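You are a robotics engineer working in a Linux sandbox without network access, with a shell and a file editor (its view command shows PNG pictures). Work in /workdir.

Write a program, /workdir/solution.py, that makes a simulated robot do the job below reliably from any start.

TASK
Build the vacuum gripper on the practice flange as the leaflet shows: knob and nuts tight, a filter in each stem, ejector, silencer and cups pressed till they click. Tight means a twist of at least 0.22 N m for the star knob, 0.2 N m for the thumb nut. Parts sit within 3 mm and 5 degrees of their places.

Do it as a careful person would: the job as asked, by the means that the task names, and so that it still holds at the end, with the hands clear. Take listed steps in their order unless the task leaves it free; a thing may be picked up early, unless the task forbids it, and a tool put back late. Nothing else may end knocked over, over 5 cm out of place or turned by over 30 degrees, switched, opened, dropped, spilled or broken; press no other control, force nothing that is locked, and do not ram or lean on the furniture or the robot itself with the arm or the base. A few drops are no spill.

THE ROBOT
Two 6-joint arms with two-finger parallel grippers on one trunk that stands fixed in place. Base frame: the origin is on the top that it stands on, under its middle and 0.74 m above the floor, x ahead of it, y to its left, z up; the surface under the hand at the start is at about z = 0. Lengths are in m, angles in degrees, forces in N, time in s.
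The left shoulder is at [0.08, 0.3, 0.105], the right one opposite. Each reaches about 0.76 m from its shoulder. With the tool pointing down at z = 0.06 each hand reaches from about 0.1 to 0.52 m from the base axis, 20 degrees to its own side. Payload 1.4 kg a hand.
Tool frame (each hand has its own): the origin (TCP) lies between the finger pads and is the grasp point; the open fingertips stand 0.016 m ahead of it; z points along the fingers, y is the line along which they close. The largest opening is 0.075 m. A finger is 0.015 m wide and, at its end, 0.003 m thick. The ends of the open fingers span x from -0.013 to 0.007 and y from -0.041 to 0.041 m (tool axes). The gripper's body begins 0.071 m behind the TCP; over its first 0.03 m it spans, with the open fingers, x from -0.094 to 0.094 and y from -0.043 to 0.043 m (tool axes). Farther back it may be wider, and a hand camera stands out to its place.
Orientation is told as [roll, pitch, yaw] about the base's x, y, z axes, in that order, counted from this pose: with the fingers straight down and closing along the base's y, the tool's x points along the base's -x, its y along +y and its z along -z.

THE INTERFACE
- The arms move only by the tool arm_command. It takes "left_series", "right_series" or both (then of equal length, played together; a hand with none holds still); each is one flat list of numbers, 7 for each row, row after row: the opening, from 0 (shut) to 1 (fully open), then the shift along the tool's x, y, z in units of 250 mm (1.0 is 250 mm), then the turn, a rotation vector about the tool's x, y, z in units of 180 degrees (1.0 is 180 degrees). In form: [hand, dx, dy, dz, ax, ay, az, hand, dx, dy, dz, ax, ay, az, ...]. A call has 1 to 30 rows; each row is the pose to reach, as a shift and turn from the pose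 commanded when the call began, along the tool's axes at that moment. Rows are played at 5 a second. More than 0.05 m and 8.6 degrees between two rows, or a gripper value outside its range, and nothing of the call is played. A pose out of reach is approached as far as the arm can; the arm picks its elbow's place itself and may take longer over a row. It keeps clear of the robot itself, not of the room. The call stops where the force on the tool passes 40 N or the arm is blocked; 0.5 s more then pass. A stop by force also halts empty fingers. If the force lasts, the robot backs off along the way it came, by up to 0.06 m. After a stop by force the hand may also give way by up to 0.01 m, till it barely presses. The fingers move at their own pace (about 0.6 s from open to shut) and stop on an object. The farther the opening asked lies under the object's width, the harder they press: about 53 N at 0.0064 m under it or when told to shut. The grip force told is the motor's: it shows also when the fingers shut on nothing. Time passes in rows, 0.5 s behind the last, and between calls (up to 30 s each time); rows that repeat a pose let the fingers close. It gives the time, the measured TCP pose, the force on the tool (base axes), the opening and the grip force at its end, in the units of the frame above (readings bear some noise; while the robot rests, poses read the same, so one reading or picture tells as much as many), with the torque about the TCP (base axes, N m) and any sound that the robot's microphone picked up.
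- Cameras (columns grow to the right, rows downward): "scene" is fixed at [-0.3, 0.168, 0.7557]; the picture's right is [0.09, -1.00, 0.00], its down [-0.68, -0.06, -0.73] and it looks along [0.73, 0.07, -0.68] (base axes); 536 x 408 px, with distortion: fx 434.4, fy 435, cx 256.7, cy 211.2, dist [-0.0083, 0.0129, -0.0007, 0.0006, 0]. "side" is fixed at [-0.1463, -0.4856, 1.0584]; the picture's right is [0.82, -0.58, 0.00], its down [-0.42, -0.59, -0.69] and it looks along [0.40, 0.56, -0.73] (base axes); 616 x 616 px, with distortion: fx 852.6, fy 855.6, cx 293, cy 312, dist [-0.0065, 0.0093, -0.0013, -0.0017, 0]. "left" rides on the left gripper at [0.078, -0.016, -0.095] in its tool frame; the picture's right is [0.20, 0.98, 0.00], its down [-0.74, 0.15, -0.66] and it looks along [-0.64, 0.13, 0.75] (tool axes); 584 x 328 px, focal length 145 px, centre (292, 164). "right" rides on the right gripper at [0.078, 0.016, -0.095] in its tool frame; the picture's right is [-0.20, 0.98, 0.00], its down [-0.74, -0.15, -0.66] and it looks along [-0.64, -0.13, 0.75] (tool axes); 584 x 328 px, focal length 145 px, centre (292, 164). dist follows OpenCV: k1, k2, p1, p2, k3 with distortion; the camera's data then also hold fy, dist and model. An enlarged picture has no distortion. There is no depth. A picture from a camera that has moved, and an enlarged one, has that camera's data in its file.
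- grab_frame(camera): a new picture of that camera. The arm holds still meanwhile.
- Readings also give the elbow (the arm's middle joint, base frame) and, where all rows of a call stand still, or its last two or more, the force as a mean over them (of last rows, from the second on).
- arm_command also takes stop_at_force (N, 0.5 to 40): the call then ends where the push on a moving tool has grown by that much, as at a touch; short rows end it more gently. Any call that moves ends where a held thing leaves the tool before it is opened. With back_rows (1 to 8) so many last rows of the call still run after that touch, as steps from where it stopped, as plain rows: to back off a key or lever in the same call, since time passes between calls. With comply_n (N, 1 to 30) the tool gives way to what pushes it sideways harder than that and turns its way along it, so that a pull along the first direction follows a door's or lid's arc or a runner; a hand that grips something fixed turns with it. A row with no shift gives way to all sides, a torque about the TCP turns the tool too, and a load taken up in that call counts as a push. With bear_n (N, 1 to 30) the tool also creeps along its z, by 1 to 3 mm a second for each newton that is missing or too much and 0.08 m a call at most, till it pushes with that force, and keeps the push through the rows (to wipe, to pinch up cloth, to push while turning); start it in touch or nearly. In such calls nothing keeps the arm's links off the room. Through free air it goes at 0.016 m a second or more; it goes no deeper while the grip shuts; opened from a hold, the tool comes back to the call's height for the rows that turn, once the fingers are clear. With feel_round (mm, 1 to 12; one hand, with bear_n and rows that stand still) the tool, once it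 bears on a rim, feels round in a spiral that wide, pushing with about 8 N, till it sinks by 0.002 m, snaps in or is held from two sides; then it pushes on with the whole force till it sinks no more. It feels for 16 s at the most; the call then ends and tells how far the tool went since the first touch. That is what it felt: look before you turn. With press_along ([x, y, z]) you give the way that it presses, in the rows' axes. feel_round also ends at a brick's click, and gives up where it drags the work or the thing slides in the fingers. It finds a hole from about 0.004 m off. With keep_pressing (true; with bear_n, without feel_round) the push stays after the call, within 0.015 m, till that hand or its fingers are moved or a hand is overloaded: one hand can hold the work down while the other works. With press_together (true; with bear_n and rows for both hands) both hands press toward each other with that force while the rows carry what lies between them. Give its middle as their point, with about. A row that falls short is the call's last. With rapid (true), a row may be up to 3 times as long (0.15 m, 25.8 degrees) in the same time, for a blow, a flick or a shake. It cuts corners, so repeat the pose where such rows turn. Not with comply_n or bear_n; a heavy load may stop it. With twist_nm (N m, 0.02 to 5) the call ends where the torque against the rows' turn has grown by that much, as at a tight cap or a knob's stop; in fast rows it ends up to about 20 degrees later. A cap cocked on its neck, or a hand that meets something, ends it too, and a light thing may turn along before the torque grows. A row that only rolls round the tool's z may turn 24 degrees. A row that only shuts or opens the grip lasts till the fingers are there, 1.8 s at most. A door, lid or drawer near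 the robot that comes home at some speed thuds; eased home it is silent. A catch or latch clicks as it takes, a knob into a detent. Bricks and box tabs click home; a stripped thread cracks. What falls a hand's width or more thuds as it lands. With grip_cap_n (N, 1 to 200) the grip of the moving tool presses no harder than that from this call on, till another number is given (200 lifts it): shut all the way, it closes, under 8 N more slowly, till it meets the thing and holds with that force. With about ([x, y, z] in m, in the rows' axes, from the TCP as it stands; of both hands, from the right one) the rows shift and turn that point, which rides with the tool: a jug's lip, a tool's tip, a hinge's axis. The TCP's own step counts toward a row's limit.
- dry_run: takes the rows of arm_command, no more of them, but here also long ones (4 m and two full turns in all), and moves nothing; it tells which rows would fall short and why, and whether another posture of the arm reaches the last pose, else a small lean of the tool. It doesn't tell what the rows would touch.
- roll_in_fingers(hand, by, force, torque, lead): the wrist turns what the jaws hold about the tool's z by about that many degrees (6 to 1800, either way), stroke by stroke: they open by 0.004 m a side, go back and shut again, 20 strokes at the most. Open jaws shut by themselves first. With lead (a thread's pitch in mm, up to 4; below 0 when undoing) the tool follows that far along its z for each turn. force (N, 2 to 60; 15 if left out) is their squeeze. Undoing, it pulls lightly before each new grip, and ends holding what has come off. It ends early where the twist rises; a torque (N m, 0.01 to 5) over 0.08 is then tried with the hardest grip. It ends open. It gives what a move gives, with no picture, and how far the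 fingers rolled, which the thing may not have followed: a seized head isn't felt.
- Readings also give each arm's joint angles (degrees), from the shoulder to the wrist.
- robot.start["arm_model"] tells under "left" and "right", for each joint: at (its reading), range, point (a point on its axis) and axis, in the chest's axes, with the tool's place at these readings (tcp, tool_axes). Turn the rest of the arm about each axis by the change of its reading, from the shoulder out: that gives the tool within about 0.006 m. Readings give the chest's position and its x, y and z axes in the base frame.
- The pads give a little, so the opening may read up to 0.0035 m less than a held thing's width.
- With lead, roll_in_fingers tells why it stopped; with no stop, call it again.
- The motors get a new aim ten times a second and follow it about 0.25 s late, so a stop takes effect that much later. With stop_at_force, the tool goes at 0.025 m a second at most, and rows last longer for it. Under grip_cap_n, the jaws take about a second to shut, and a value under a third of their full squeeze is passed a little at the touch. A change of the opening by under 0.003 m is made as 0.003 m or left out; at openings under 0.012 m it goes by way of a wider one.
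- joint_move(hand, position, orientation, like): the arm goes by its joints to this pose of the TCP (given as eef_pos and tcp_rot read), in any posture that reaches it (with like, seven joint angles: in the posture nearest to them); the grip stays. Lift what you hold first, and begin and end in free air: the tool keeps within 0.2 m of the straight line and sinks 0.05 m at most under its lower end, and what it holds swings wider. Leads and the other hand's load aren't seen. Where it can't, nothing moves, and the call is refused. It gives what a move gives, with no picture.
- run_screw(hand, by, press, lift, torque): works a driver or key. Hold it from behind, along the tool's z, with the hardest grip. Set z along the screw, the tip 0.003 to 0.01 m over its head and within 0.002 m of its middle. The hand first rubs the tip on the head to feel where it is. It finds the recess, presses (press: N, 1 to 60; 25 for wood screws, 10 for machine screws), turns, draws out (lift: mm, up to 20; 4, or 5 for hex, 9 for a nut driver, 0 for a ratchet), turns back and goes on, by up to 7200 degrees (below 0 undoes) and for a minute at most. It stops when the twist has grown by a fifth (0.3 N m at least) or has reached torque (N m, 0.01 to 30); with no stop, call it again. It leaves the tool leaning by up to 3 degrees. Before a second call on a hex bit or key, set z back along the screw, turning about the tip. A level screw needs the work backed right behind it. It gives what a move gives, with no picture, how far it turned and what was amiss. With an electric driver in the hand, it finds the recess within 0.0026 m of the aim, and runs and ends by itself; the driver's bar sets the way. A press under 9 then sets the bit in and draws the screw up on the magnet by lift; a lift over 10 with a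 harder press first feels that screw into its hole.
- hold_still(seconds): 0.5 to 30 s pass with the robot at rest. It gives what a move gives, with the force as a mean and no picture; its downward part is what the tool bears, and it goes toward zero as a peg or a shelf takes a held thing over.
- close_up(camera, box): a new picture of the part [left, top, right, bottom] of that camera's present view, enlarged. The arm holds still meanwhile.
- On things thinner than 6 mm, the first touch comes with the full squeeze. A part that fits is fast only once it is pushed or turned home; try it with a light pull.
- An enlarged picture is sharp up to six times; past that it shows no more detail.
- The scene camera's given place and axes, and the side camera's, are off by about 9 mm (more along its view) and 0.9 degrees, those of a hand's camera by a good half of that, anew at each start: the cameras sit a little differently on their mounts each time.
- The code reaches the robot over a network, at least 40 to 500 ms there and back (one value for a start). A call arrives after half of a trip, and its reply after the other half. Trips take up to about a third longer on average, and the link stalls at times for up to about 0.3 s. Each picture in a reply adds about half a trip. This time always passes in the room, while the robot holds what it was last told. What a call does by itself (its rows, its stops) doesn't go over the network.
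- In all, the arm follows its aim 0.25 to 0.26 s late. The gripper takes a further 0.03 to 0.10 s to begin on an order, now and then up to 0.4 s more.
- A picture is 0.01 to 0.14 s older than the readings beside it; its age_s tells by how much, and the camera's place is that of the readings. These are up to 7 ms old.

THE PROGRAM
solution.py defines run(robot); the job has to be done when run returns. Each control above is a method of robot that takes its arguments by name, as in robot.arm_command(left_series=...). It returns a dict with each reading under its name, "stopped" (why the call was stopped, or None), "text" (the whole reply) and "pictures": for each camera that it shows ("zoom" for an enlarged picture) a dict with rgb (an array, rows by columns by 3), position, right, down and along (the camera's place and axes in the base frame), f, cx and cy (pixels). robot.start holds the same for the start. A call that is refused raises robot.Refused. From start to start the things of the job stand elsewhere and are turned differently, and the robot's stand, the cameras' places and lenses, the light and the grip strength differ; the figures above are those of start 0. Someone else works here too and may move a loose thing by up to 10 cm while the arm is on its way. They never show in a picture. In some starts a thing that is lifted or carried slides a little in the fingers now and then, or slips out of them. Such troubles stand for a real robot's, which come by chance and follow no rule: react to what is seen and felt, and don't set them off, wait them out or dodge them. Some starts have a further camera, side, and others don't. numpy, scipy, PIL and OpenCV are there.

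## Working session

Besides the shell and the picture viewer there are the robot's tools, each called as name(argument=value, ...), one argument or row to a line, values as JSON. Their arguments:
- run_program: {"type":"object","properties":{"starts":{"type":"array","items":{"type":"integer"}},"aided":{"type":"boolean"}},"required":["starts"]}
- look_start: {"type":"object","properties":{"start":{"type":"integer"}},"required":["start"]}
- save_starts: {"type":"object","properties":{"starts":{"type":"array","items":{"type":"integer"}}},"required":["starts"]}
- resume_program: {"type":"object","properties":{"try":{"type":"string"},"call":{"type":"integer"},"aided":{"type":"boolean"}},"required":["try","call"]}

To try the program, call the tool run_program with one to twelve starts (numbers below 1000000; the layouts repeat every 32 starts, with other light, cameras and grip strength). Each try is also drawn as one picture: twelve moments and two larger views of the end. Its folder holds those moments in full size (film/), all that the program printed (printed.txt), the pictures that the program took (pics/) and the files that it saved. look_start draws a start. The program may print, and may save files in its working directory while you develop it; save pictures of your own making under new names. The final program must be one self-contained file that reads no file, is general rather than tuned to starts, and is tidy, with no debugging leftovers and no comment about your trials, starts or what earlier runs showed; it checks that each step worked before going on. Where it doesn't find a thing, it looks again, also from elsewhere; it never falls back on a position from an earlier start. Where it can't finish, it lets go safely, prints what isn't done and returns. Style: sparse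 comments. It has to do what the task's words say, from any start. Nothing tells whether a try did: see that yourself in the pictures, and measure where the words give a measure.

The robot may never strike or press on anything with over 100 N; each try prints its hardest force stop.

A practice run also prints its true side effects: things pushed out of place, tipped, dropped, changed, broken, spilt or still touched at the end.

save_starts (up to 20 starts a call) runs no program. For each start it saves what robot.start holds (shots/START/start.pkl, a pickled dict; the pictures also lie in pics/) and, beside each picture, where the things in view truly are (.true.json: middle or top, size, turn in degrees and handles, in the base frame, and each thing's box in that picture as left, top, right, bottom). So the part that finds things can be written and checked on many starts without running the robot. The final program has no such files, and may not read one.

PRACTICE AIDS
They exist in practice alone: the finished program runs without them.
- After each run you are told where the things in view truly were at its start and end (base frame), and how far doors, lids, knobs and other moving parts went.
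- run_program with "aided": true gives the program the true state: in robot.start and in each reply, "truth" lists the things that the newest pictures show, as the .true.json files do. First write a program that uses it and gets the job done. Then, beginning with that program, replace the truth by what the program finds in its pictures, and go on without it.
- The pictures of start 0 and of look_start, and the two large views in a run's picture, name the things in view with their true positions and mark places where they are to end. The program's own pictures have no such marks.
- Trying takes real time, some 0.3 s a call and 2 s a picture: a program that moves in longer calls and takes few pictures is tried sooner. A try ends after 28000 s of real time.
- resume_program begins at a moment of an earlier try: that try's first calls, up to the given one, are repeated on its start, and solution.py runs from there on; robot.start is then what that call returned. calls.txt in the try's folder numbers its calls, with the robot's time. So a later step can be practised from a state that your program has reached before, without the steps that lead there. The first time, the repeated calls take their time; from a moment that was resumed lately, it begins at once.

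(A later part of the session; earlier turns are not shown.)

View /workdir/v/a.png

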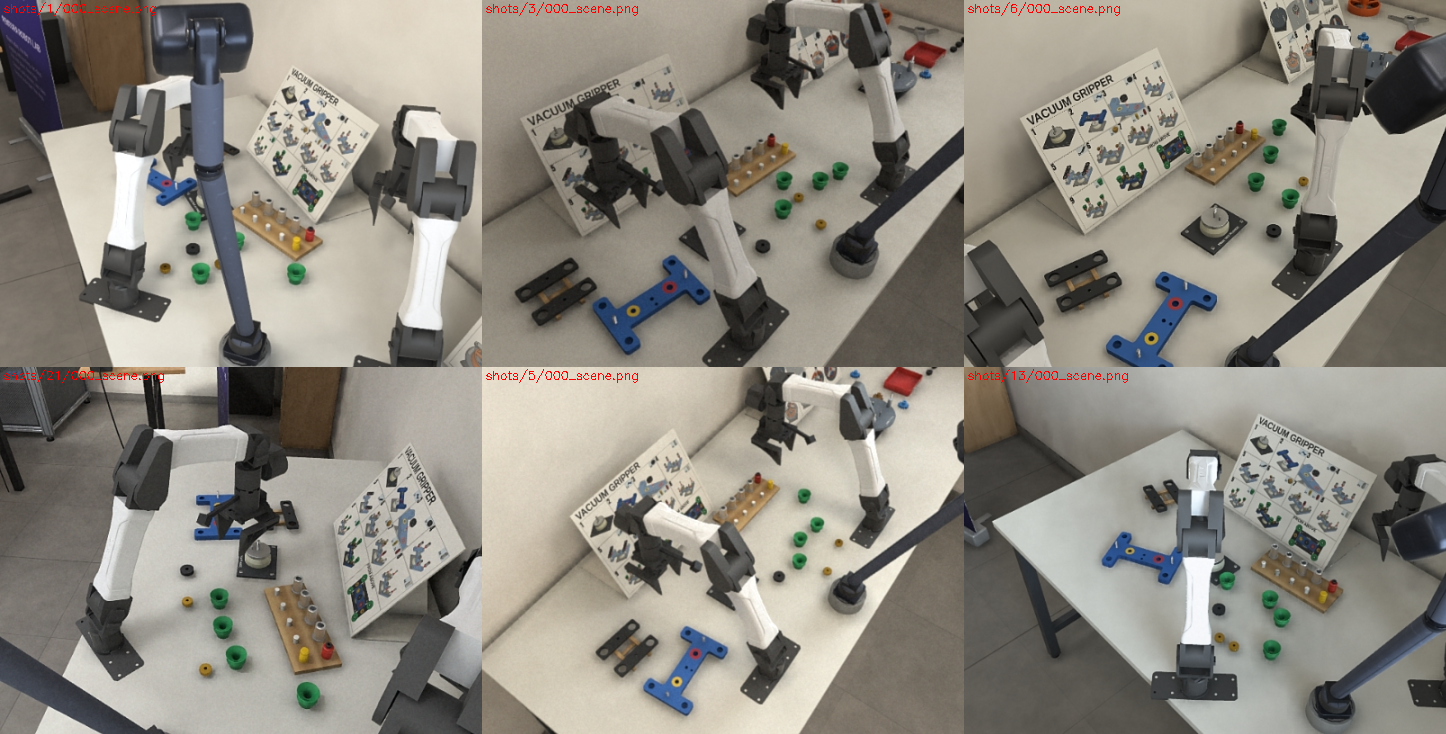

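```bash
cd /workdir && ls && wc -l src/*.py && cat b.sh && cat src/kin.py src/shapes.py
```

```text
__pycache__
_all.py
b.sh
build.sh
cal.py
cal0.pkl
calls.py
devlib.py
dumps
err0.pkl
last.sh
lay.pkl
lay.py
mont.py
old
pics
refine.py
replay.py
runs
shots
solution.py
src
start0
t.py
v
w0.pkl
world0.py
  175 src/arm.py
   52 src/arm0.py
   87 src/dbg.py
   15 src/dbg0.py
   22 src/e1.py
   15 src/e2.py
   19 src/e3.py
   16 src/e4.py
  127 src/kin.py
   44 src/room.py
  155 src/shapes.py
   29 src/t1.py
   37 src/t2.py
   21 src/t3.py
  253 src/vision.py
  190 src/world.py
  273 src/x0.py
 1530 total
#!/bin/bash
cd /workdir/src; cat $(for n in kin shapes vision world arm dbg x0 "$@"; do echo $n.py; done) > ../solution.py; python3 -m py_compile ../solution.py
import math

import cv2
import numpy as np
from scipy.spatial.transform import Rotation

DOWN = np.diag([-1.0, 1.0, -1.0])
UP = np.array([0.0, 0.0, 1.0])


def rot(v):
    return Rotation.from_rotvec(np.asarray(v, float)).as_matrix()


def rotvec(R):
    return Rotation.from_matrix(R).as_rotvec()


def rx(a):
    c, s = math.cos(a), math.sin(a)
    return np.array([[1, 0, 0], [0, c, -s], [0, s, c]])


def ry(a):
    c, s = math.cos(a), math.sin(a)
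    return np.array([[c, 0, s], [0, 1, 0], [-s, 0, c]])


def rz(a):
    c, s = math.cos(a), math.sin(a)
    return np.array([[c, -s, 0], [s, c, 0], [0, 0, 1]])


def pose(p=(0, 0, 0), R=None):
    T = np.eye(4)
    T[:3, 3] = p
    if R is not None:
        T[:3, :3] = R
    return T


def inv(T):
    return pose(-T[:3, :3].T @ T[:3, 3], T[:3, :3].T)


def apply(T, P):
    return np.asarray(P, float) @ T[:3, :3].T + T[:3, 3]


def unit(v):
    return np.asarray(v, float) / np.linalg.norm(v)


def wrap(a):
    return (a + math.pi) % (2 * math.pi) - math.pi


def rpy_to_R(rpy):
    return Rotation.from_euler('xyz', rpy, degrees=True).as_matrix() @ DOWN


def R_to_rpy(R):
    return Rotation.from_matrix(R @ DOWN).as_euler('xyz', degrees=True)


# Joint vector: turn, shoulder, elbow, wrist pitch, wrist yaw, roll; radians, the same sense on both arms.
SIDE = {'left': 1, 'right': -1}
UPPER, FORE, FORE_BEND = 0.264, 0.25224, math.atan2(0.06, 0.245)
WRIST, HAND, CRANK = 0.074, 0.1663, 0.044
LOW = np.radians([-148, -88, 16, -88, -88, -118])
HIGH = np.radians([148, 118, 175, 88, 88, 118])


def foot(hand):
    return np.array([0.06, 0.3 * SIDE[hand], 0.105])


def joints_of(hand, angles):
    a, s = np.radians(angles), SIDE[hand]
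    return np.array([-s * a[0], a[1], a[3], a[4], s * (a[5] - math.pi / 2), s * a[6]])


def chain(hand, q):
    """Points on the six joint axes, the axes, and the tool's pose."""
    R1 = rz(q[0])
    shoulder = foot(hand) + 0.02 * R1[:, 0]
    elbow = shoulder + UPPER * (R1 @ ry(q[1]))[:, 2]
    wrist = elbow + FORE * (R1 @ ry(q[1] + q[2] - FORE_BEND))[:, 2]
    R4 = R1 @ ry(q[1] + q[2] + q[3])
    cross = wrist + WRIST * R4[:, 2]
    R5 = R4 @ rx(-q[4])
    R6 = R5 @ rz(-q[5])
    T = pose(cross + R6 @ [CRANK, 0, HAND], R6)
    points = np.array([foot(hand), shoulder, elbow, wrist, cross, cross])
    axes = np.array([UP, R1[:, 1], R1[:, 1], R1[:, 1], -R4[:, 0], -R5[:, 2]])
    return points, axes, T


def forward(hand, q):
    return chain(hand, q)[2]


def inverse(hand, T):
    """Joint vector for a tool pose (limits unchecked), or None if it lies too far."""
    R = T[:3, :3]
    c = T[:3, 3] - R @ [CRANK, 0, HAND] - foot(hand)
    q0 = math.atan2(c[1], c[0])
    L = rz(-q0) @ R
    q4 = math.asin(max(-1.0, min(1.0, L[1, 2])))
    pitch = math.atan2(L[0, 2], L[2, 2]) % (2 * math.pi)
    E = (ry(pitch) @ rx(-q4)).T @ L
    q5 = -math.atan2(E[1, 0], E[0, 0])
    r = math.hypot(c[0], c[1]) - 0.02 - WRIST * math.sin(pitch)
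    h = c[2] - WRIST * math.cos(pitch)
    cos = (r * r + h * h - UPPER ** 2 - FORE ** 2) / (2 * UPPER * FORE)
    if abs(cos) > 1:
        return None
    bend = math.acos(cos)
    q1 = math.atan2(r, h) - math.atan2(FORE * math.sin(bend), UPPER + FORE * math.cos(bend))
    q2 = bend + FORE_BEND
    return np.array([q0, q1, q2, pitch - q1 - q2, q4, q5])


def slack(hand, T):
    """Degrees left to the nearest joint limit; negative when out of reach."""
    q = inverse(hand, T)
    return -90.0 if q is None else math.degrees(min((q - LOW).min(), (HIGH - q).min()))


# ---------------------------------------------------------------- shapes of the parts (mm in, metres kept)

MM = 0.001
STEP = 1.6 * MM


def circle(x, y, z, r, step=STEP):
    a = np.linspace(0, 2 * math.pi, max(20, int(2 * math.pi * r / step)), endpoint=False)
    c, s = np.cos(a), np.sin(a)
    return np.stack([x + r * c, y + r * s, z + 0 * a], 1), np.stack([-s, c, 0 * a], 1)


def segment(a, b, step=STEP):
    a, b = np.asarray(a, float), np.asarray(b, float)
    n = max(1, int(np.linalg.norm(b - a) / step))
    return a + np.outer((np.arange(n) + 0.5) / n, b - a), np.tile(unit(b - a), (n, 1))


def joined(curves):
    return tuple(np.concatenate(column) for column in zip(*curves))


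class Round:
    """An upright turned piece, given as (radius, height) pairs from below."""

    def __init__(self, cue, profile, at=(0, 0)):
        self.cue = cue
        self.r, self.z = np.array(profile, float).T * MM
        self.x, self.y = np.array(at, float) * MM
        self.z0, self.z1 = self.z[0], self.z[-1]
        self.centre = np.array([self.x, self.y, (self.z0 + self.z1) / 2])
        self.size = math.hypot(self.r.max(), (self.z1 - self.z0) / 2)
        self.rims = [circle(self.x, self.y, z, r) for r, z in zip(self.r, self.z)]

    def inside(self, P):
        return np.hypot(P[..., 0] - self.x, P[..., 1] - self.y) < np.interp(P[..., 2], self.z, self.r)

    def edges(self, eye):
        curves = list(self.rims)
        away, bearing = math.hypot(eye[0] - self.x, eye[1] - self.y), math.atan2(eye[1] - self.y, eye[0] - self.x)
        for r0, z0, r1, z1 in zip(self.r, self.z, self.r[1:], self.z[1:]):
            reach = r0 + (r1 - r0) * (eye[2] - z0) / (z1 - z0)
            if z1 - z0 > 2.5 * MM and abs(reach) < away:
                for sign in (-1, 1):
                    a = bearing + sign * math.acos(reach / away)
                    c, s = math.cos(a), math.sin(a)
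                    curves.append(segment([self.x + r0 * c, self.y + r0 * s, z0], [self.x + r1 * c, self.y + r1 * s, z1]))
        return joined(curves)


class Slab:
    """A level plate with rounded corners."""

    def __init__(self, cue, length, width, z0, z1, corner=0.0, at=(0, 0), step=2.5):
        self.cue = cue
        self.half = np.array([length, width]) * MM / 2
        self.z0, self.z1, self.corner = z0 * MM, z1 * MM, corner * MM
        self.centre = np.array([*at, (z0 + z1) / 2]) * MM
        self.size = math.hypot(*self.half, (self.z1 - self.z0) / 2)
        (a, b), (c, d) = self.half, self.half - self.corner
        curves = []
        for z in (self.z0, self.z1):
            for s in (-1, 1):
                curves += [segment([-c, s * b, z], [c, s * b, z], step * MM), segment([s * a, -d, z], [s * a, d, z], step * MM)]
            if corner > 2:
                P, T = circle(0, 0, z, self.corner)
                curves.append((P + np.sign(P) * [c, d, 0], T))
        P, T = joined(curves)
        self.outline = P + [*self.centre[:2], 0], T

    def inside(self, P):
        d = np.maximum(np.abs(P[..., :2] - self.centre[:2]) - self.half + self.corner, 0)
        return np.hypot(d[..., 0], d[..., 1]) <= self.corner

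    def edges(self, eye):
        return self.outline


class Wedge:
    """A piece of oblong section, given as rows (z, x0, x1, y0, y1)."""

    def __init__(self, cue, rows):
        self.cue = cue
        self.z, *self.sides = np.array(rows, float).T * MM
        self.z0, self.z1 = self.z[0], self.z[-1]
        x0, x1, y0, y1 = self.sides
        ribs = np.array([np.stack([x, y, self.z], 1) for x, y in ((x0, y0), (x1, y0), (x1, y1), (x0, y1))])
        self.centre = (ribs.min((0, 1)) + ribs.max((0, 1))) / 2
        self.size = np.linalg.norm(ribs - self.centre, axis=2).max()
        self.outline = joined([segment(a, b, MM) for rib in ribs for a, b in zip(rib, rib[1:])]
                              + [segment(ribs[k - 1, -1], ribs[k, -1], 0.3 * MM) for k in range(4)])

    def inside(self, P):
        x0, x1, y0, y1 = (np.interp(P[..., 2], self.z, side) for side in self.sides)
        return (P[..., 0] > x0) & (P[..., 0] < x1) & (P[..., 1] > y0) & (P[..., 1] < y1)

    def edges(self, eye):
        return self.outline


class Shape:
    """Solid pieces, and marks: level circles (cue of their inside, x, y, z, radius)."""

    def __init__(self, solids, marks=()):
        self.solids = solids
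        self.marks = []
        for cue, *place in marks:
            x, y, z, r = np.array(place, float) * MM
            P, T = circle(x, y, z, r)
            self.marks.append((cue, P, T, np.cross(T, UP)))


CORNERS = [(i, j) for i in (-1, 1) for j in (-1, 1)]
STEM_AT, STUD_AT, PORT_AT = (87, 50), 87, 45
FLANGE_TOP, FRAME_THICK, COLLAR, KEEPER_THICK, TRAY_TOP, REST_TOP = 42, 16, 4, 8, 14, 12

FINGER = [(-68, -94, 6.5, 2.5, 25), (-50, -94, 6.5, 2.5, 23), (-38, -58.5, 6.5, 2.1, 16.2), (-17.6, -35.5, 6.5, 0.75, 7.5),
          (12, -7.4, 6.5, -0.1, 2.05), (13, -6.4, 5.5, -0.1, 1.9)]


def finger(sign):
    rows = [(z, x0, x1, *sorted((sign * y0, sign * y1))) for z, x0, x1, y0, y1 in FINGER]
    return Shape([Wedge(None, rows[:3]), Wedge('dark', rows[2:4]), Wedge('dark', rows[3:])])


# Each part's origin is the middle of the face that it rests on once built in.
SHAPES = {
    'finger+': finger(1), 'finger-': finger(-1),
    'palm': Shape([Slab(None, 106, 92, -89, -61, 0, (-44, 0)), Round(None, [(29, -165), (29, -89)], (-44, 0))]),
    'flange': Shape(
        [Slab('dark', 129.4, 99.5, 0, 7.8), Round('light', [(34, 7.8), (34, 20.6), (28, 31)]),
         Round('any', [(31.5, 34.3), (31.5, 42)]), Round('any', [(4, 42), (4, 71.4), (3.2, 72.2)]),
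         Round('any', [(3, 42), (3, 52), (1.5, 54)], (0, -16))],
        [('light', 54.2 * i, 39.2 * j, 10.2, 4.4) for i, j in CORNERS] + [('any', 0, 0, 42, 31.5)]),
    'frame': Shape(
        [Slab('blue', 150, 48, 0, 16)] + [Slab('blue', 34, 136, 0, 16, 8, (s * STUD_AT, 0)) for s in (-1, 1)]
        + [Round('any', [(3, 16), (3, 39.2), (2.3, 40)], (s * STUD_AT, 0)) for s in (-1, 1)],
        [('hole', i * STEM_AT[0], j * STEM_AT[1], 16, 8.2) for i, j in CORNERS]
        + [('yellow', -PORT_AT, 0, 16.1, 13), ('blue', -PORT_AT, 0, 16.1, 6.2), ('red', PORT_AT, 0, 16.1, 15),
           ('blue', PORT_AT, 0, 16.1, 8.2), ('hole', 0, 0, 16, 4.3), ('hole', 0, -16, 16, 3.3)]),
    'keeper': Shape([Slab('dark', 33.8, 135.7, 0, 8, 6)], [('any', 0, s * STEM_AT[1], 8, 11.4) for s in (-1, 1)] + [('hole', 0, 0, 8, 3.3)]),
    'rest': Shape([Slab('wood', 112, 10, 0, 12, 0, (0, s * 28)) for s in (-1, 1)]),
    'tray': Shape([Slab('wood', 240, 100, 0, 14, step=4)]),
    'stem': Shape([Round(None, [(8, -10), (8, 0)]), Round('any', [(14, 0), (14, 4)]), Round('any', [(11, 4), (11, 38.8), (9.9, 40)])],
                  [('hole', 0, 0, 39.3, 6.35), ('any', 0, 0, 4, 14)]),
    'filter': Shape([Round('white', [(6, 0), (6, 23.4), (5.3, 24)])]),
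    'silencer': Shape([Round(None, [(6, -10), (6, 0)]), Round('yellow', [(9, 0), (9, 29.8), (7, 32)])]),
    'ejector': Shape([Round(None, [(8, -10), (8, 0)]), Round('red', [(11, 0), (11, 29.3), (9, 31.5)]),
                      Round('dark', [(6.4, 31.5), (6.4, 36.8), (5.4, 37.8)])]),
    'knob': Shape([Round('dark', [(10, 0), (10, 6)]), Round('dark', [(17.1, 6), (17.1, 16)])], [('hole', 0, 0, 16, 4.3)]),
    'nut': Shape([Round('yellow', [(8.1, 0), (8.1, 6)]), Round('yellow', [(12.1, 6), (12.6, 7), (12.6, 15), (12.1, 16)])], [('hole', 0, 0, 16, 3.3)]),
    'cup': Shape([Round('green', [(14.9, 0), (14.9, 12), (19, 16.5), (20, 18.5), (19.8, 20.5), (13.5, 26.5), (21.5, 34.5), (21.5, 35)])]),
}
```

```bash
cd /workdir && cat src/vision.py src/world.py
```

```text
# ---------------------------------------------------------------- fitting shapes to pictures

# Weights on red, green and blue under which a thing reads higher than what lies around it.
CUES = {'blue': (-1, 0, 1), 'green': (-0.5, 1, -0.5), 'yellow': (0.5, 0.5, -1), 'wood': (1.2, 0, -1.2), 'red': (1, -1, 0),
        'dark': (-0.33, -0.33, -0.33), 'hole': (-0.4, -0.4, -0.6), 'light': (0.33, 0.33, 0.33), 'white': (0, 0, 1),
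        'any': (0.33, 0.33, 0.33)}
CUE_NAMES = list(CUES)
ANY = CUE_NAMES.index('any')


class Body:
    """A shape at a pose."""

    def __init__(self, kind, T):
        self.kind, self.T, self.shape = kind, T, SHAPES[kind]


def table_white(rgb):
    px = rgb.reshape(-1, 3)[::7].astype(float)
    level = px.mean(1)
    px = px[(np.ptp(px, axis=1) < 0.25 * level) & (level > 0.55 * np.percentile(level, 90))]
    return np.median(px, axis=0)


class View:
    def __init__(self, picture, white=None):
        self.rgb = picture['rgb']
        self.h, self.w = self.rgb.shape[:2]
        self.f = np.array([picture['f'], picture.get('fy') or picture['f']], float)
        self.c = np.array([picture['cx'], picture['cy']], float) - 0.5
        dist = picture.get('dist')
        if dist is not None and np.any(dist):
            K = np.array([[self.f[0], 0, self.c[0]], [0, self.f[1], self.c[1]], [0, 0, 1]])
            self.rgb = cv2.undistort(self.rgb, K, np.array(dist, float))
        u, _, v = np.linalg.svd(np.array([picture['right'], picture['down'], picture['along']], float).T)
        self.T = pose(picture['position'], u @ v)
        self.white = table_white(self.rgb) if white is None else white
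        self.image = (self.rgb / self.white).astype(np.float32)
        self.blocked = np.zeros((self.h, self.w), bool)
        self.slopes = {}

    def pixels(self, C):
        return C[..., :2] / np.maximum(C[..., 2:], 1e-3) * self.f + self.c

    def project(self, P):
        return self.pixels(apply(inv(self.T), P))

    def rays(self, uv):
        d = (np.asarray(uv, float) - self.c) / self.f
        return np.concatenate([d, np.ones_like(d[..., :1])], -1) @ self.T[:3, :3].T

    def on_level(self, uv, z):
        d = self.rays(uv)
        return self.T[:3, 3] + d * ((z - self.T[2, 3]) / np.minimum(d[..., 2:], -1e-3))

    def free(self, uv, margin=2):
        u, v = uv[..., 0], uv[..., 1]
        ok = (u > margin) & (v > margin) & (u < self.w - 1 - margin) & (v < self.h - 1 - margin)
        return ok & ~self.blocked[np.clip(v, 0, self.h - 1).astype(int), np.clip(u, 0, self.w - 1).astype(int)]

    def slope(self, cue, blur):
        """Gradient of a cue, scaled so that a sharp step reads as its height."""
        if (cue, blur) not in self.slopes:
            g = cv2.GaussianBlur(self.image @ np.float32(CUES[CUE_NAMES[cue]]), (0, 0), blur)
            k = 2.5 * math.hypot(blur, 1.0) / 8
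            self.slopes[cue, blur] = np.dstack([cv2.Sobel(g, -1, 1, 0), cv2.Sobel(g, -1, 0, 1)]) * k
        return self.slopes[cue, blur]

    def falls(self, uv, normal, cues, blur):
        """How much each sample's cue falls along its normal; uv is samples by trials by 2."""
        out = np.zeros(uv.shape[:2], np.float32)
        for cue in np.unique(cues):
            pick = cues == cue
            g = cv2.remap(self.slope(cue, blur), uv[pick].astype(np.float32), None, cv2.INTER_LINEAR)
            n = normal[pick][:, None, :].astype(np.float32)
            along = -(g[..., 0] * n[..., 0] + g[..., 1] * n[..., 1])
            across = np.abs(g[..., 0] * n[..., 1] - g[..., 1] * n[..., 0])
            out[pick] = np.maximum((np.abs(along) if cue == ANY else along) - 0.7 * across, 0)
        return out


def first_hits(things, eye, dirs):
    """For rays eye + t * dirs: t of the first solid met, and a number for its thing and cue."""
    depth, owner = np.full(len(dirs), np.inf), np.full(len(dirs), -1)
    steps = np.linspace(0.002, 0.998, 24)
    for k, thing in enumerate(things):
        back = inv(thing.T)
        e, D = apply(back, eye), dirs @ back[:3, :3].T
        dd = (D * D).sum(1)
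        for solid in thing.shape.solids:
            mid = D @ (solid.centre - e) / dd
            half = solid.size ** 2 - ((e + D * mid[:, None] - solid.centre) ** 2).sum(1)
            near = np.flatnonzero((half > 0) & (mid > 0))
            if not len(near):
                continue
            d, half, mid = D[near], np.sqrt(half[near] / dd[near]), mid[near]
            dz = np.where(np.abs(d[:, 2]) < 1e-6, 1e-6, d[:, 2])
            ta, tb = (solid.z0 - e[2]) / dz, (solid.z1 - e[2]) / dz
            lo, hi = np.maximum(np.minimum(ta, tb), mid - half), np.minimum(np.maximum(ta, tb), mid + half)
            t = lo[:, None] + (hi - lo)[:, None] * steps
            t = np.where(solid.inside(e + d[:, None] * t[..., None]) & (hi > lo)[:, None], t, np.inf).min(1)
            nearer = t < depth[near]
            depth[near[nearer]] = t[nearer]
            owner[near[nearer]] = 16 * k + (CUE_NAMES.index(solid.cue) if solid.cue else 15)
    return depth, owner


def visible_edges(view, thing, scene, most=500):
    """The thing's edges that the view shows: points in its own frame, outward normals in the picture, cues."""
    things = [thing] + [t for t in scene if t is not thing]
    eye, to_camera = view.T[:3, 3], inv(view.T) @ thing.T
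    own_eye = apply(inv(thing.T), eye)
    parts = [(s.cue, *s.edges(own_eye), None) for s in thing.shape.solids if s.cue] + thing.shape.marks
    P, T = joined([p[1:3] for p in parts])
    cues = np.concatenate([np.full(len(p[1]), CUE_NAMES.index(p[0])) for p in parts])
    out = np.concatenate([np.zeros_like(p[1]) if p[3] is None else p[3] for p in parts])
    C = apply(to_camera, P)
    uv = view.pixels(C)
    keep = (C[:, 2] > 0.02) & view.free(uv) & (apply(thing.T, P)[:, 2] > -0.002)
    P, T, cues, out, C, uv = (a[keep] for a in (P, T, cues, out, C, uv))
    if not len(P):
        return P, uv, cues
    along = view.pixels(apply(to_camera, P + 1e-4 * T)) - uv
    normal = along[:, ::-1] * [1, -1] / (np.linalg.norm(along, axis=1, keepdims=True) + 1e-9)
    side = normal * (0.45 * MM * view.f[0] / C[:, 2:])
    depth, owner = first_hits(things, eye, view.rays(np.concatenate([uv - side, uv + side])))
    depth, owner = depth.reshape(2, -1), owner.reshape(2, -1)
    is_mark = out.any(1)
    mine = owner == cues
    grain = 5 * MM * C[:, 2] / np.linalg.norm(C, axis=1)
    behind = np.where(mine[0], depth[1], depth[0]) > C[:, 2] - 0.3 * grain
    front = np.where(mine[0], depth[0], depth[1]) > C[:, 2] - 2 * grain
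    alike = np.where(mine[0], owner[1], owner[0])
    outline = (mine[0] != mine[1]) & behind & front & ((alike < 0) | (alike % 16 != cues) | (cues == ANY))
    keep = np.where(is_mark, (depth.min(0) > C[:, 2] - 0.5 * grain) & (own_eye[2] > P[:, 2]), outline)
    outward = ((view.pixels(apply(to_camera, P + 1e-4 * out)) - uv) * normal).sum(1) > 0
    normal = normal * np.where(np.where(is_mark, outward, mine[0]), 1, -1)[:, None]
    keep = np.flatnonzero(keep)
    if len(keep) > most:
        keep = keep[np.linspace(0, len(keep) - 1, most).astype(int)]
    return P[keep], normal[keep], cues[keep]


def pixel_motion(view, P):
    """Pixels of world points and their change with the points' places."""
    C = apply(inv(view.T), P)
    A = np.zeros((len(P), 2, 3))
    A[:, 0, 0], A[:, 1, 1] = view.f[0] / C[:, 2], view.f[1] / C[:, 2]
    A[:, :, 2] = -view.f * C[:, :2] / C[:, 2:] ** 2
    return view.pixels(C), A @ view.T[:3, :3].T


def twist_motion(A, arms):
    return np.concatenate([A, np.cross(arms[:, None, :], A)], 2)


def nudged(T, x, pivot=None):
    """A pose shifted by x[:3] and turned by x[3:] about the pivot, both in base axes."""
    pivot = T[:3, 3] if pivot is None else pivot
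    R = rot(x[3:6])
    return pose(pivot + x[:3] + R @ (T[:3, 3] - pivot), R @ T[:3, :3])


def strength(fall):
    fall = np.maximum(fall - 0.02, 0)
    return fall / (fall + 0.08)


def search(view, uv, normal, cues, J, trials=1500):
    """The change x (unit normal prior) whose pixel shifts J x put the most samples on edges."""
    rng = np.random.default_rng(0)
    if len(uv) > 260:
        pick = np.linspace(0, len(uv) - 1, 260).astype(int)
        uv, normal, cues, J = uv[pick], normal[pick], cues[pick], J[pick]
    _, gain, axes = np.linalg.svd(J.reshape(-1, J.shape[2]) / math.sqrt(len(J)), full_matrices=False)
    X = rng.normal(size=(trials, len(gain))) * np.where(np.arange(len(gain)) < 2, 1.3, 0.8) @ axes
    X[0] = 0
    blur = min([b for b in (1, 1.5, 2, 3, 4, 6) if b > gain[0] / 8] + [8])
    while True:
        moved = uv[:, None] + np.moveaxis(J @ X.T, 2, 1)
        score = strength(view.falls(moved, normal, cues, blur)).mean(0) - 0.004 * (X * X).sum(1)
        best = X[np.argsort(-score)[:12]]
        if blur == 1 and len(X) < trials:
            return best[0]
        scatter = np.minimum(1.0 * blur / np.maximum(gain, 1e-6), 0.5)
        X = np.repeat(best, 40, 0) + (rng.normal(size=(480, len(gain))) * scatter) @ axes
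        X[::40] = best
        blur = max([b for b in (1.5, 2, 3, 4, 6) if b < 0.7 * blur] + [1])


def settle(view, uv, normal, cues, J, x, reach=5):
    """Robust least squares from the change x (from the samples' places) on; gives residuals and weights."""
    offsets = np.arange(-reach, reach + 0.01, 0.5)
    fall = view.falls(uv[:, None] + normal[:, None] * offsets[:, None], normal, cues, 1)
    a, b, c = fall[:, :-2], fall[:, 1:-1], fall[:, 2:]
    peak = np.where((b >= a) & (b > c) & (b > 0.35 * fall.max(1, keepdims=True)), strength(b), 0)
    where = offsets[1:-1] + 0.25 * (a - c) / np.minimum(a - 2 * b + c, -1e-6)
    N = (normal[:, :, None] * J).sum(1)
    share = min(1.0, 60 / len(uv))
    step = np.zeros(len(x))
    rows = np.arange(len(uv))
    for width in (2.5, 2.0, 1.5, 1.2, 1.0, 1.0):
        like = peak / (1 + ((where - (N @ step)[:, None]) / width) ** 2) ** 2
        k = like.argmax(1)
        weight, target = like[rows, k], np.where(like[rows, k] > 0, where[rows, k], 0)
        H = N.T @ (N * (weight * share / 0.5 ** 2)[:, None]) + np.eye(len(x))
        step = np.linalg.solve(H, N.T @ (weight * share / 0.5 ** 2 * target) - x)
    found = (peak[rows, k] > 0.25) & (np.abs(target - N @ step) < 1.5)
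    return x + step, np.linalg.inv(H), found, target


class Fit:
    """Moves bodies by spread @ x (six rows each: shift and turn; x is unit normal) till their edges meet the picture's."""

    def __init__(self, view, bodies, spread, others=(), wide=True):
        self.view, self.bodies, self.scene = view, bodies, list(bodies) + list(others)
        self.spreads = spread.reshape(len(bodies), 6, -1)
        self.starts = [b.T for b in bodies]
        self.x, self.cov = np.zeros(spread.shape[1]), np.eye(spread.shape[1])
        self.support, self.count = np.zeros(len(bodies)), np.zeros(len(bodies), int)
        for turn in range(3):
            if turn < 2:
                self.edges = [visible_edges(view, b, self.scene) for b in bodies]
            uv, normal, cues, J, whose = self.samples()
            if len(uv) < 8:
                return
            if turn == 0 and wide:
                self.place(search(view, uv, normal, cues, J))
                continue
            x, self.cov, self.found = settle(view, uv, normal, cues, J, self.x)[:3]
            self.place(x)
        self.count = np.bincount(whose, minlength=len(bodies))
        self.support = np.bincount(whose, self.found, len(bodies)) / np.maximum(self.count, 1)

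    def place(self, x):
        self.x = x
        for body, start, spread in zip(self.bodies, self.starts, self.spreads):
            body.T = nudged(start, spread @ x)

    def samples(self):
        out = []
        for k, (body, spread, (P, normal, cues)) in enumerate(zip(self.bodies, self.spreads, self.edges)):
            P = apply(body.T, P)
            uv, A = pixel_motion(self.view, P)
            out.append((uv, normal, cues, twist_motion(A, P - body.T[:3, 3]) @ spread, np.full(len(P), k)))
        return joined(out)


def spread(xy=0.0, z=0.0, tilt=0.0, yaw=0.0):
    """Spread of a pose, from mm and degrees."""
    return np.diag([xy * MM, xy * MM, z * MM, *np.radians([tilt, tilt, yaw])])


# ---------------------------------------------------------------- one Kalman filter over arms, cameras and things

class Node:
    """A pose, local to a parent's; its six error terms are a shift and a turn in the parent's axes."""
    size = 6

    def __init__(self, local, parent=None):
        self.local, self.parent = local, parent

    @property
    def T(self):
        return self.local if self.parent is None else self.parent.T @ self.local

    @property
    def p(self):
        return self.T[:3, 3]

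    def motion(self, n, at):
        """Shift (of the point at) and turn of this node for each term of the state."""
        J = np.zeros((6, n)) if self.parent is None else self.parent.motion(n, at)
        R = np.eye(3) if self.parent is None else self.parent.T[:3, :3]
        J[:, self.terms] = np.hstack([np.vstack([R, 0 * R]), turns(R.T, at - self.p)])
        return J

    def correct(self, x):
        self.local = nudged(self.local, x)


def turns(axes, arms):
    return np.hstack([np.cross(axes, arms), axes]).T


class Thing(Node):
    def __init__(self, kind, local, parent=None):
        super().__init__(local, parent)
        self.kind, self.shape = kind, SHAPES[kind]

    def body(self):
        return Body(self.kind, self.T)


class Camera(Node):
    def __init__(self, name, picture, parent=None):
        self.name, self.lens = name, View(picture)
        self.mount = self.lens.T if parent is None else inv(parent.read) @ self.lens.T
        super().__init__(self.mount, parent)

    def box(self, points, most):
        """The part of the picture that holds the points, enlarged so many times at most."""
        lens = self.lens
        size = np.array([lens.w, lens.h])
        uv = np.clip(lens.pixels(apply(inv(self.T), points)), 0, size)
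        extent = size * np.clip((np.ptp(uv, axis=0) / size).max(), 1 / most, 1)
        corner = np.clip((uv.min(0) + uv.max(0) - extent) / 2, 0, size - extent)
        return [int(round(v)) for v in (*corner, *(corner + extent))]


MID = np.radians([0, 45, 80, 45, 0, 0])
STRAIGHTEST = math.radians(30)
MASSES = np.array([[0, 0, 0, 0], [1, 0.8, 0.4, 0.7], [0, 1.4, 0.7, 1.2], [0, 0, 2.4, 4.2], [0, 0, 0, 10], [0, 0, 0, 0]])
WOBBLE = np.diag(spread(0.9, 0.8, 0.2, 0.2))


class Tool(Node):
    """The true tool pose. Terms: a shift that the joints make up, the base's lean, the joints' offsets,
    gains and sags, and a wobble that fades as the arm moves."""
    size = 30
    prior = np.concatenate([np.diag(spread(3.5, 3.5, 0.8, 0.6)), np.radians([1.0, 1.0, 1.2, 2.5, 1.8, 2]), np.full(6, 0.004),
                            np.radians([0, 0.7, 0.7, 0.7, 0.5, 0]), WOBBLE])

    def __init__(self, hand, read, q):
        super().__init__(None)
        self.hand, self.values = hand, np.zeros(self.size)
        self.set_reading(read, q)

    def first_spread(self):
        """Whatever the joints' errors, the tool starts within millimetres of its reading."""
        S = np.diag(self.prior)
        S[:3, 3:24] -= self.own_motion(self.p)[:3, 3:24] * self.prior[3:24]
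        return S

    def joint_terms(self, q):
        points, axes, T = chain(self.hand, q)
        J = turns(axes, T[:3, 3] - points)
        shift = np.linalg.solve(J.T @ J + 0.011 ** 2 * np.eye(6), J.T[:, :3])
        arms = MASSES @ np.vstack([points[2:5], apply(T, [-CRANK, 0, -0.1])]) - MASSES.sum(1)[:, None] * points
        sag = arms[:, 0] * axes[:, 1] - arms[:, 1] * axes[:, 0]
        return np.hstack([shift, np.zeros((6, 3)), np.eye(6), np.diag(q - MID), np.diag(sag)])

    def true_joints(self, q):
        return q + self.joint_terms(q) @ self.values[:24]

    def model(self, q):
        T = forward(self.hand, self.true_joints(q))
        return nudged(nudged(T, np.r_[0, 0, 0, self.values[3:6]], foot(self.hand)), self.values[24:])

    def set_reading(self, read, q):
        self.read, self.q = read, q
        self.local = self.model(q) @ inv(forward(self.hand, q)) @ read

    def joints_for(self, T):
        """The joint readings at which the tool truly has this pose, or None."""
        goal = inverse(self.hand, nudged(nudged(T, -self.values[24:]), np.r_[0, 0, 0, -self.values[3:6]], foot(self.hand)))
        if goal is None or goal[2] < STRAIGHTEST:
            return None
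        q = goal + max(0, 0.8 - goal[2]) * np.array([0, -0.5, 1, -0.5, 0, 0])
        for _ in range(12):
            miss = goal - self.true_joints(q)
            q = q + miss
            if np.abs(miss).max() < 3e-4:
                return q
        return None

    def own_motion(self, at):
        points, axes, _ = chain(self.hand, self.true_joints(self.q))
        J = turns(axes, at - points) @ self.joint_terms(self.q)
        J[:, 3:6] = turns(np.eye(3), at - foot(self.hand))
        return np.hstack([J, np.eye(6)[:, :3], turns(np.eye(3), at - self.p)])

    def motion(self, n, at):
        J = np.zeros((6, n))
        J[:, self.terms] = self.own_motion(at)
        return J

    def correct(self, x):
        self.values = self.values + x
        self.set_reading(self.read, self.q)


class Belief:
    def __init__(self):
        self.nodes, self.P = [], np.zeros((0, 0))

    def add(self, node, spread):
        n = len(self.P)
        node.terms = slice(n, n + node.size)
        self.nodes.append(node)
        self.P = np.pad(self.P, (0, node.size))
        self.loosen(node, spread)
        return node

    def loosen(self, node, spread):
        self.P[node.terms, node.terms] += spread @ spread.T

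    def attach(self, node, parent, local, spread):
        node.parent, node.local = parent, local
        self.P[node.terms], self.P[:, node.terms] = 0, 0
        self.loosen(node, spread)

    def moved(self, tool, read, q):
        way = np.abs(q - tool.q) @ [0.45, 0.45, 0.35, 0.2, 0.15, 0.08]
        keep = math.exp(-way / 0.25 - 0.03 * min(1.0, way / 0.002))
        wobble = slice(tool.terms.stop - 6, tool.terms.stop)
        self.P[wobble] *= keep
        self.P[:, wobble] *= keep
        self.P[wobble, wobble] += np.diag((1 - keep ** 2) * WOBBLE ** 2)
        tool.values[-6:] *= keep
        tool.set_reading(read, q)

    def relative(self, node, other):
        n = len(self.P)
        return node.motion(n, node.p) - other.motion(n, node.p)

    def doubt(self, node, other):
        """How far, at one sigma, a node's place may be off as seen from another."""
        J = self.relative(node, other)[:3]
        return math.sqrt(np.linalg.eigvalsh(J @ self.P @ J.T)[-1])

    def fit(self, view, things, others):
        """Fits things to a view within the present doubt; the result can then be accepted."""
        camera = view.camera
        view.T = camera.T
        J = np.vstack([self.relative(t, camera) for t in things])
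        C = J @ self.P @ J.T
        for k, thing in enumerate(things):
            sight = np.r_[thing.p - camera.p, 0, 0, 0]
            floor = spread(0.08, 0.08, 0.1, 0.05)
            C[6 * k:6 * k + 6, 6 * k:6 * k + 6] += floor @ floor + np.outer(sight, sight) * 0.002 ** 2
        root = np.linalg.cholesky(C)
        fit = Fit(view, [t.body() for t in things], root, others)
        fit.gain = np.linalg.solve(root, J @ self.P).T
        return fit

    def accept(self, fit):
        x = fit.gain @ fit.x
        self.P = self.P - fit.gain @ (np.eye(len(fit.x)) - fit.cov) @ fit.gain.T
        for node in self.nodes:
            node.correct(x[node.terms])
```

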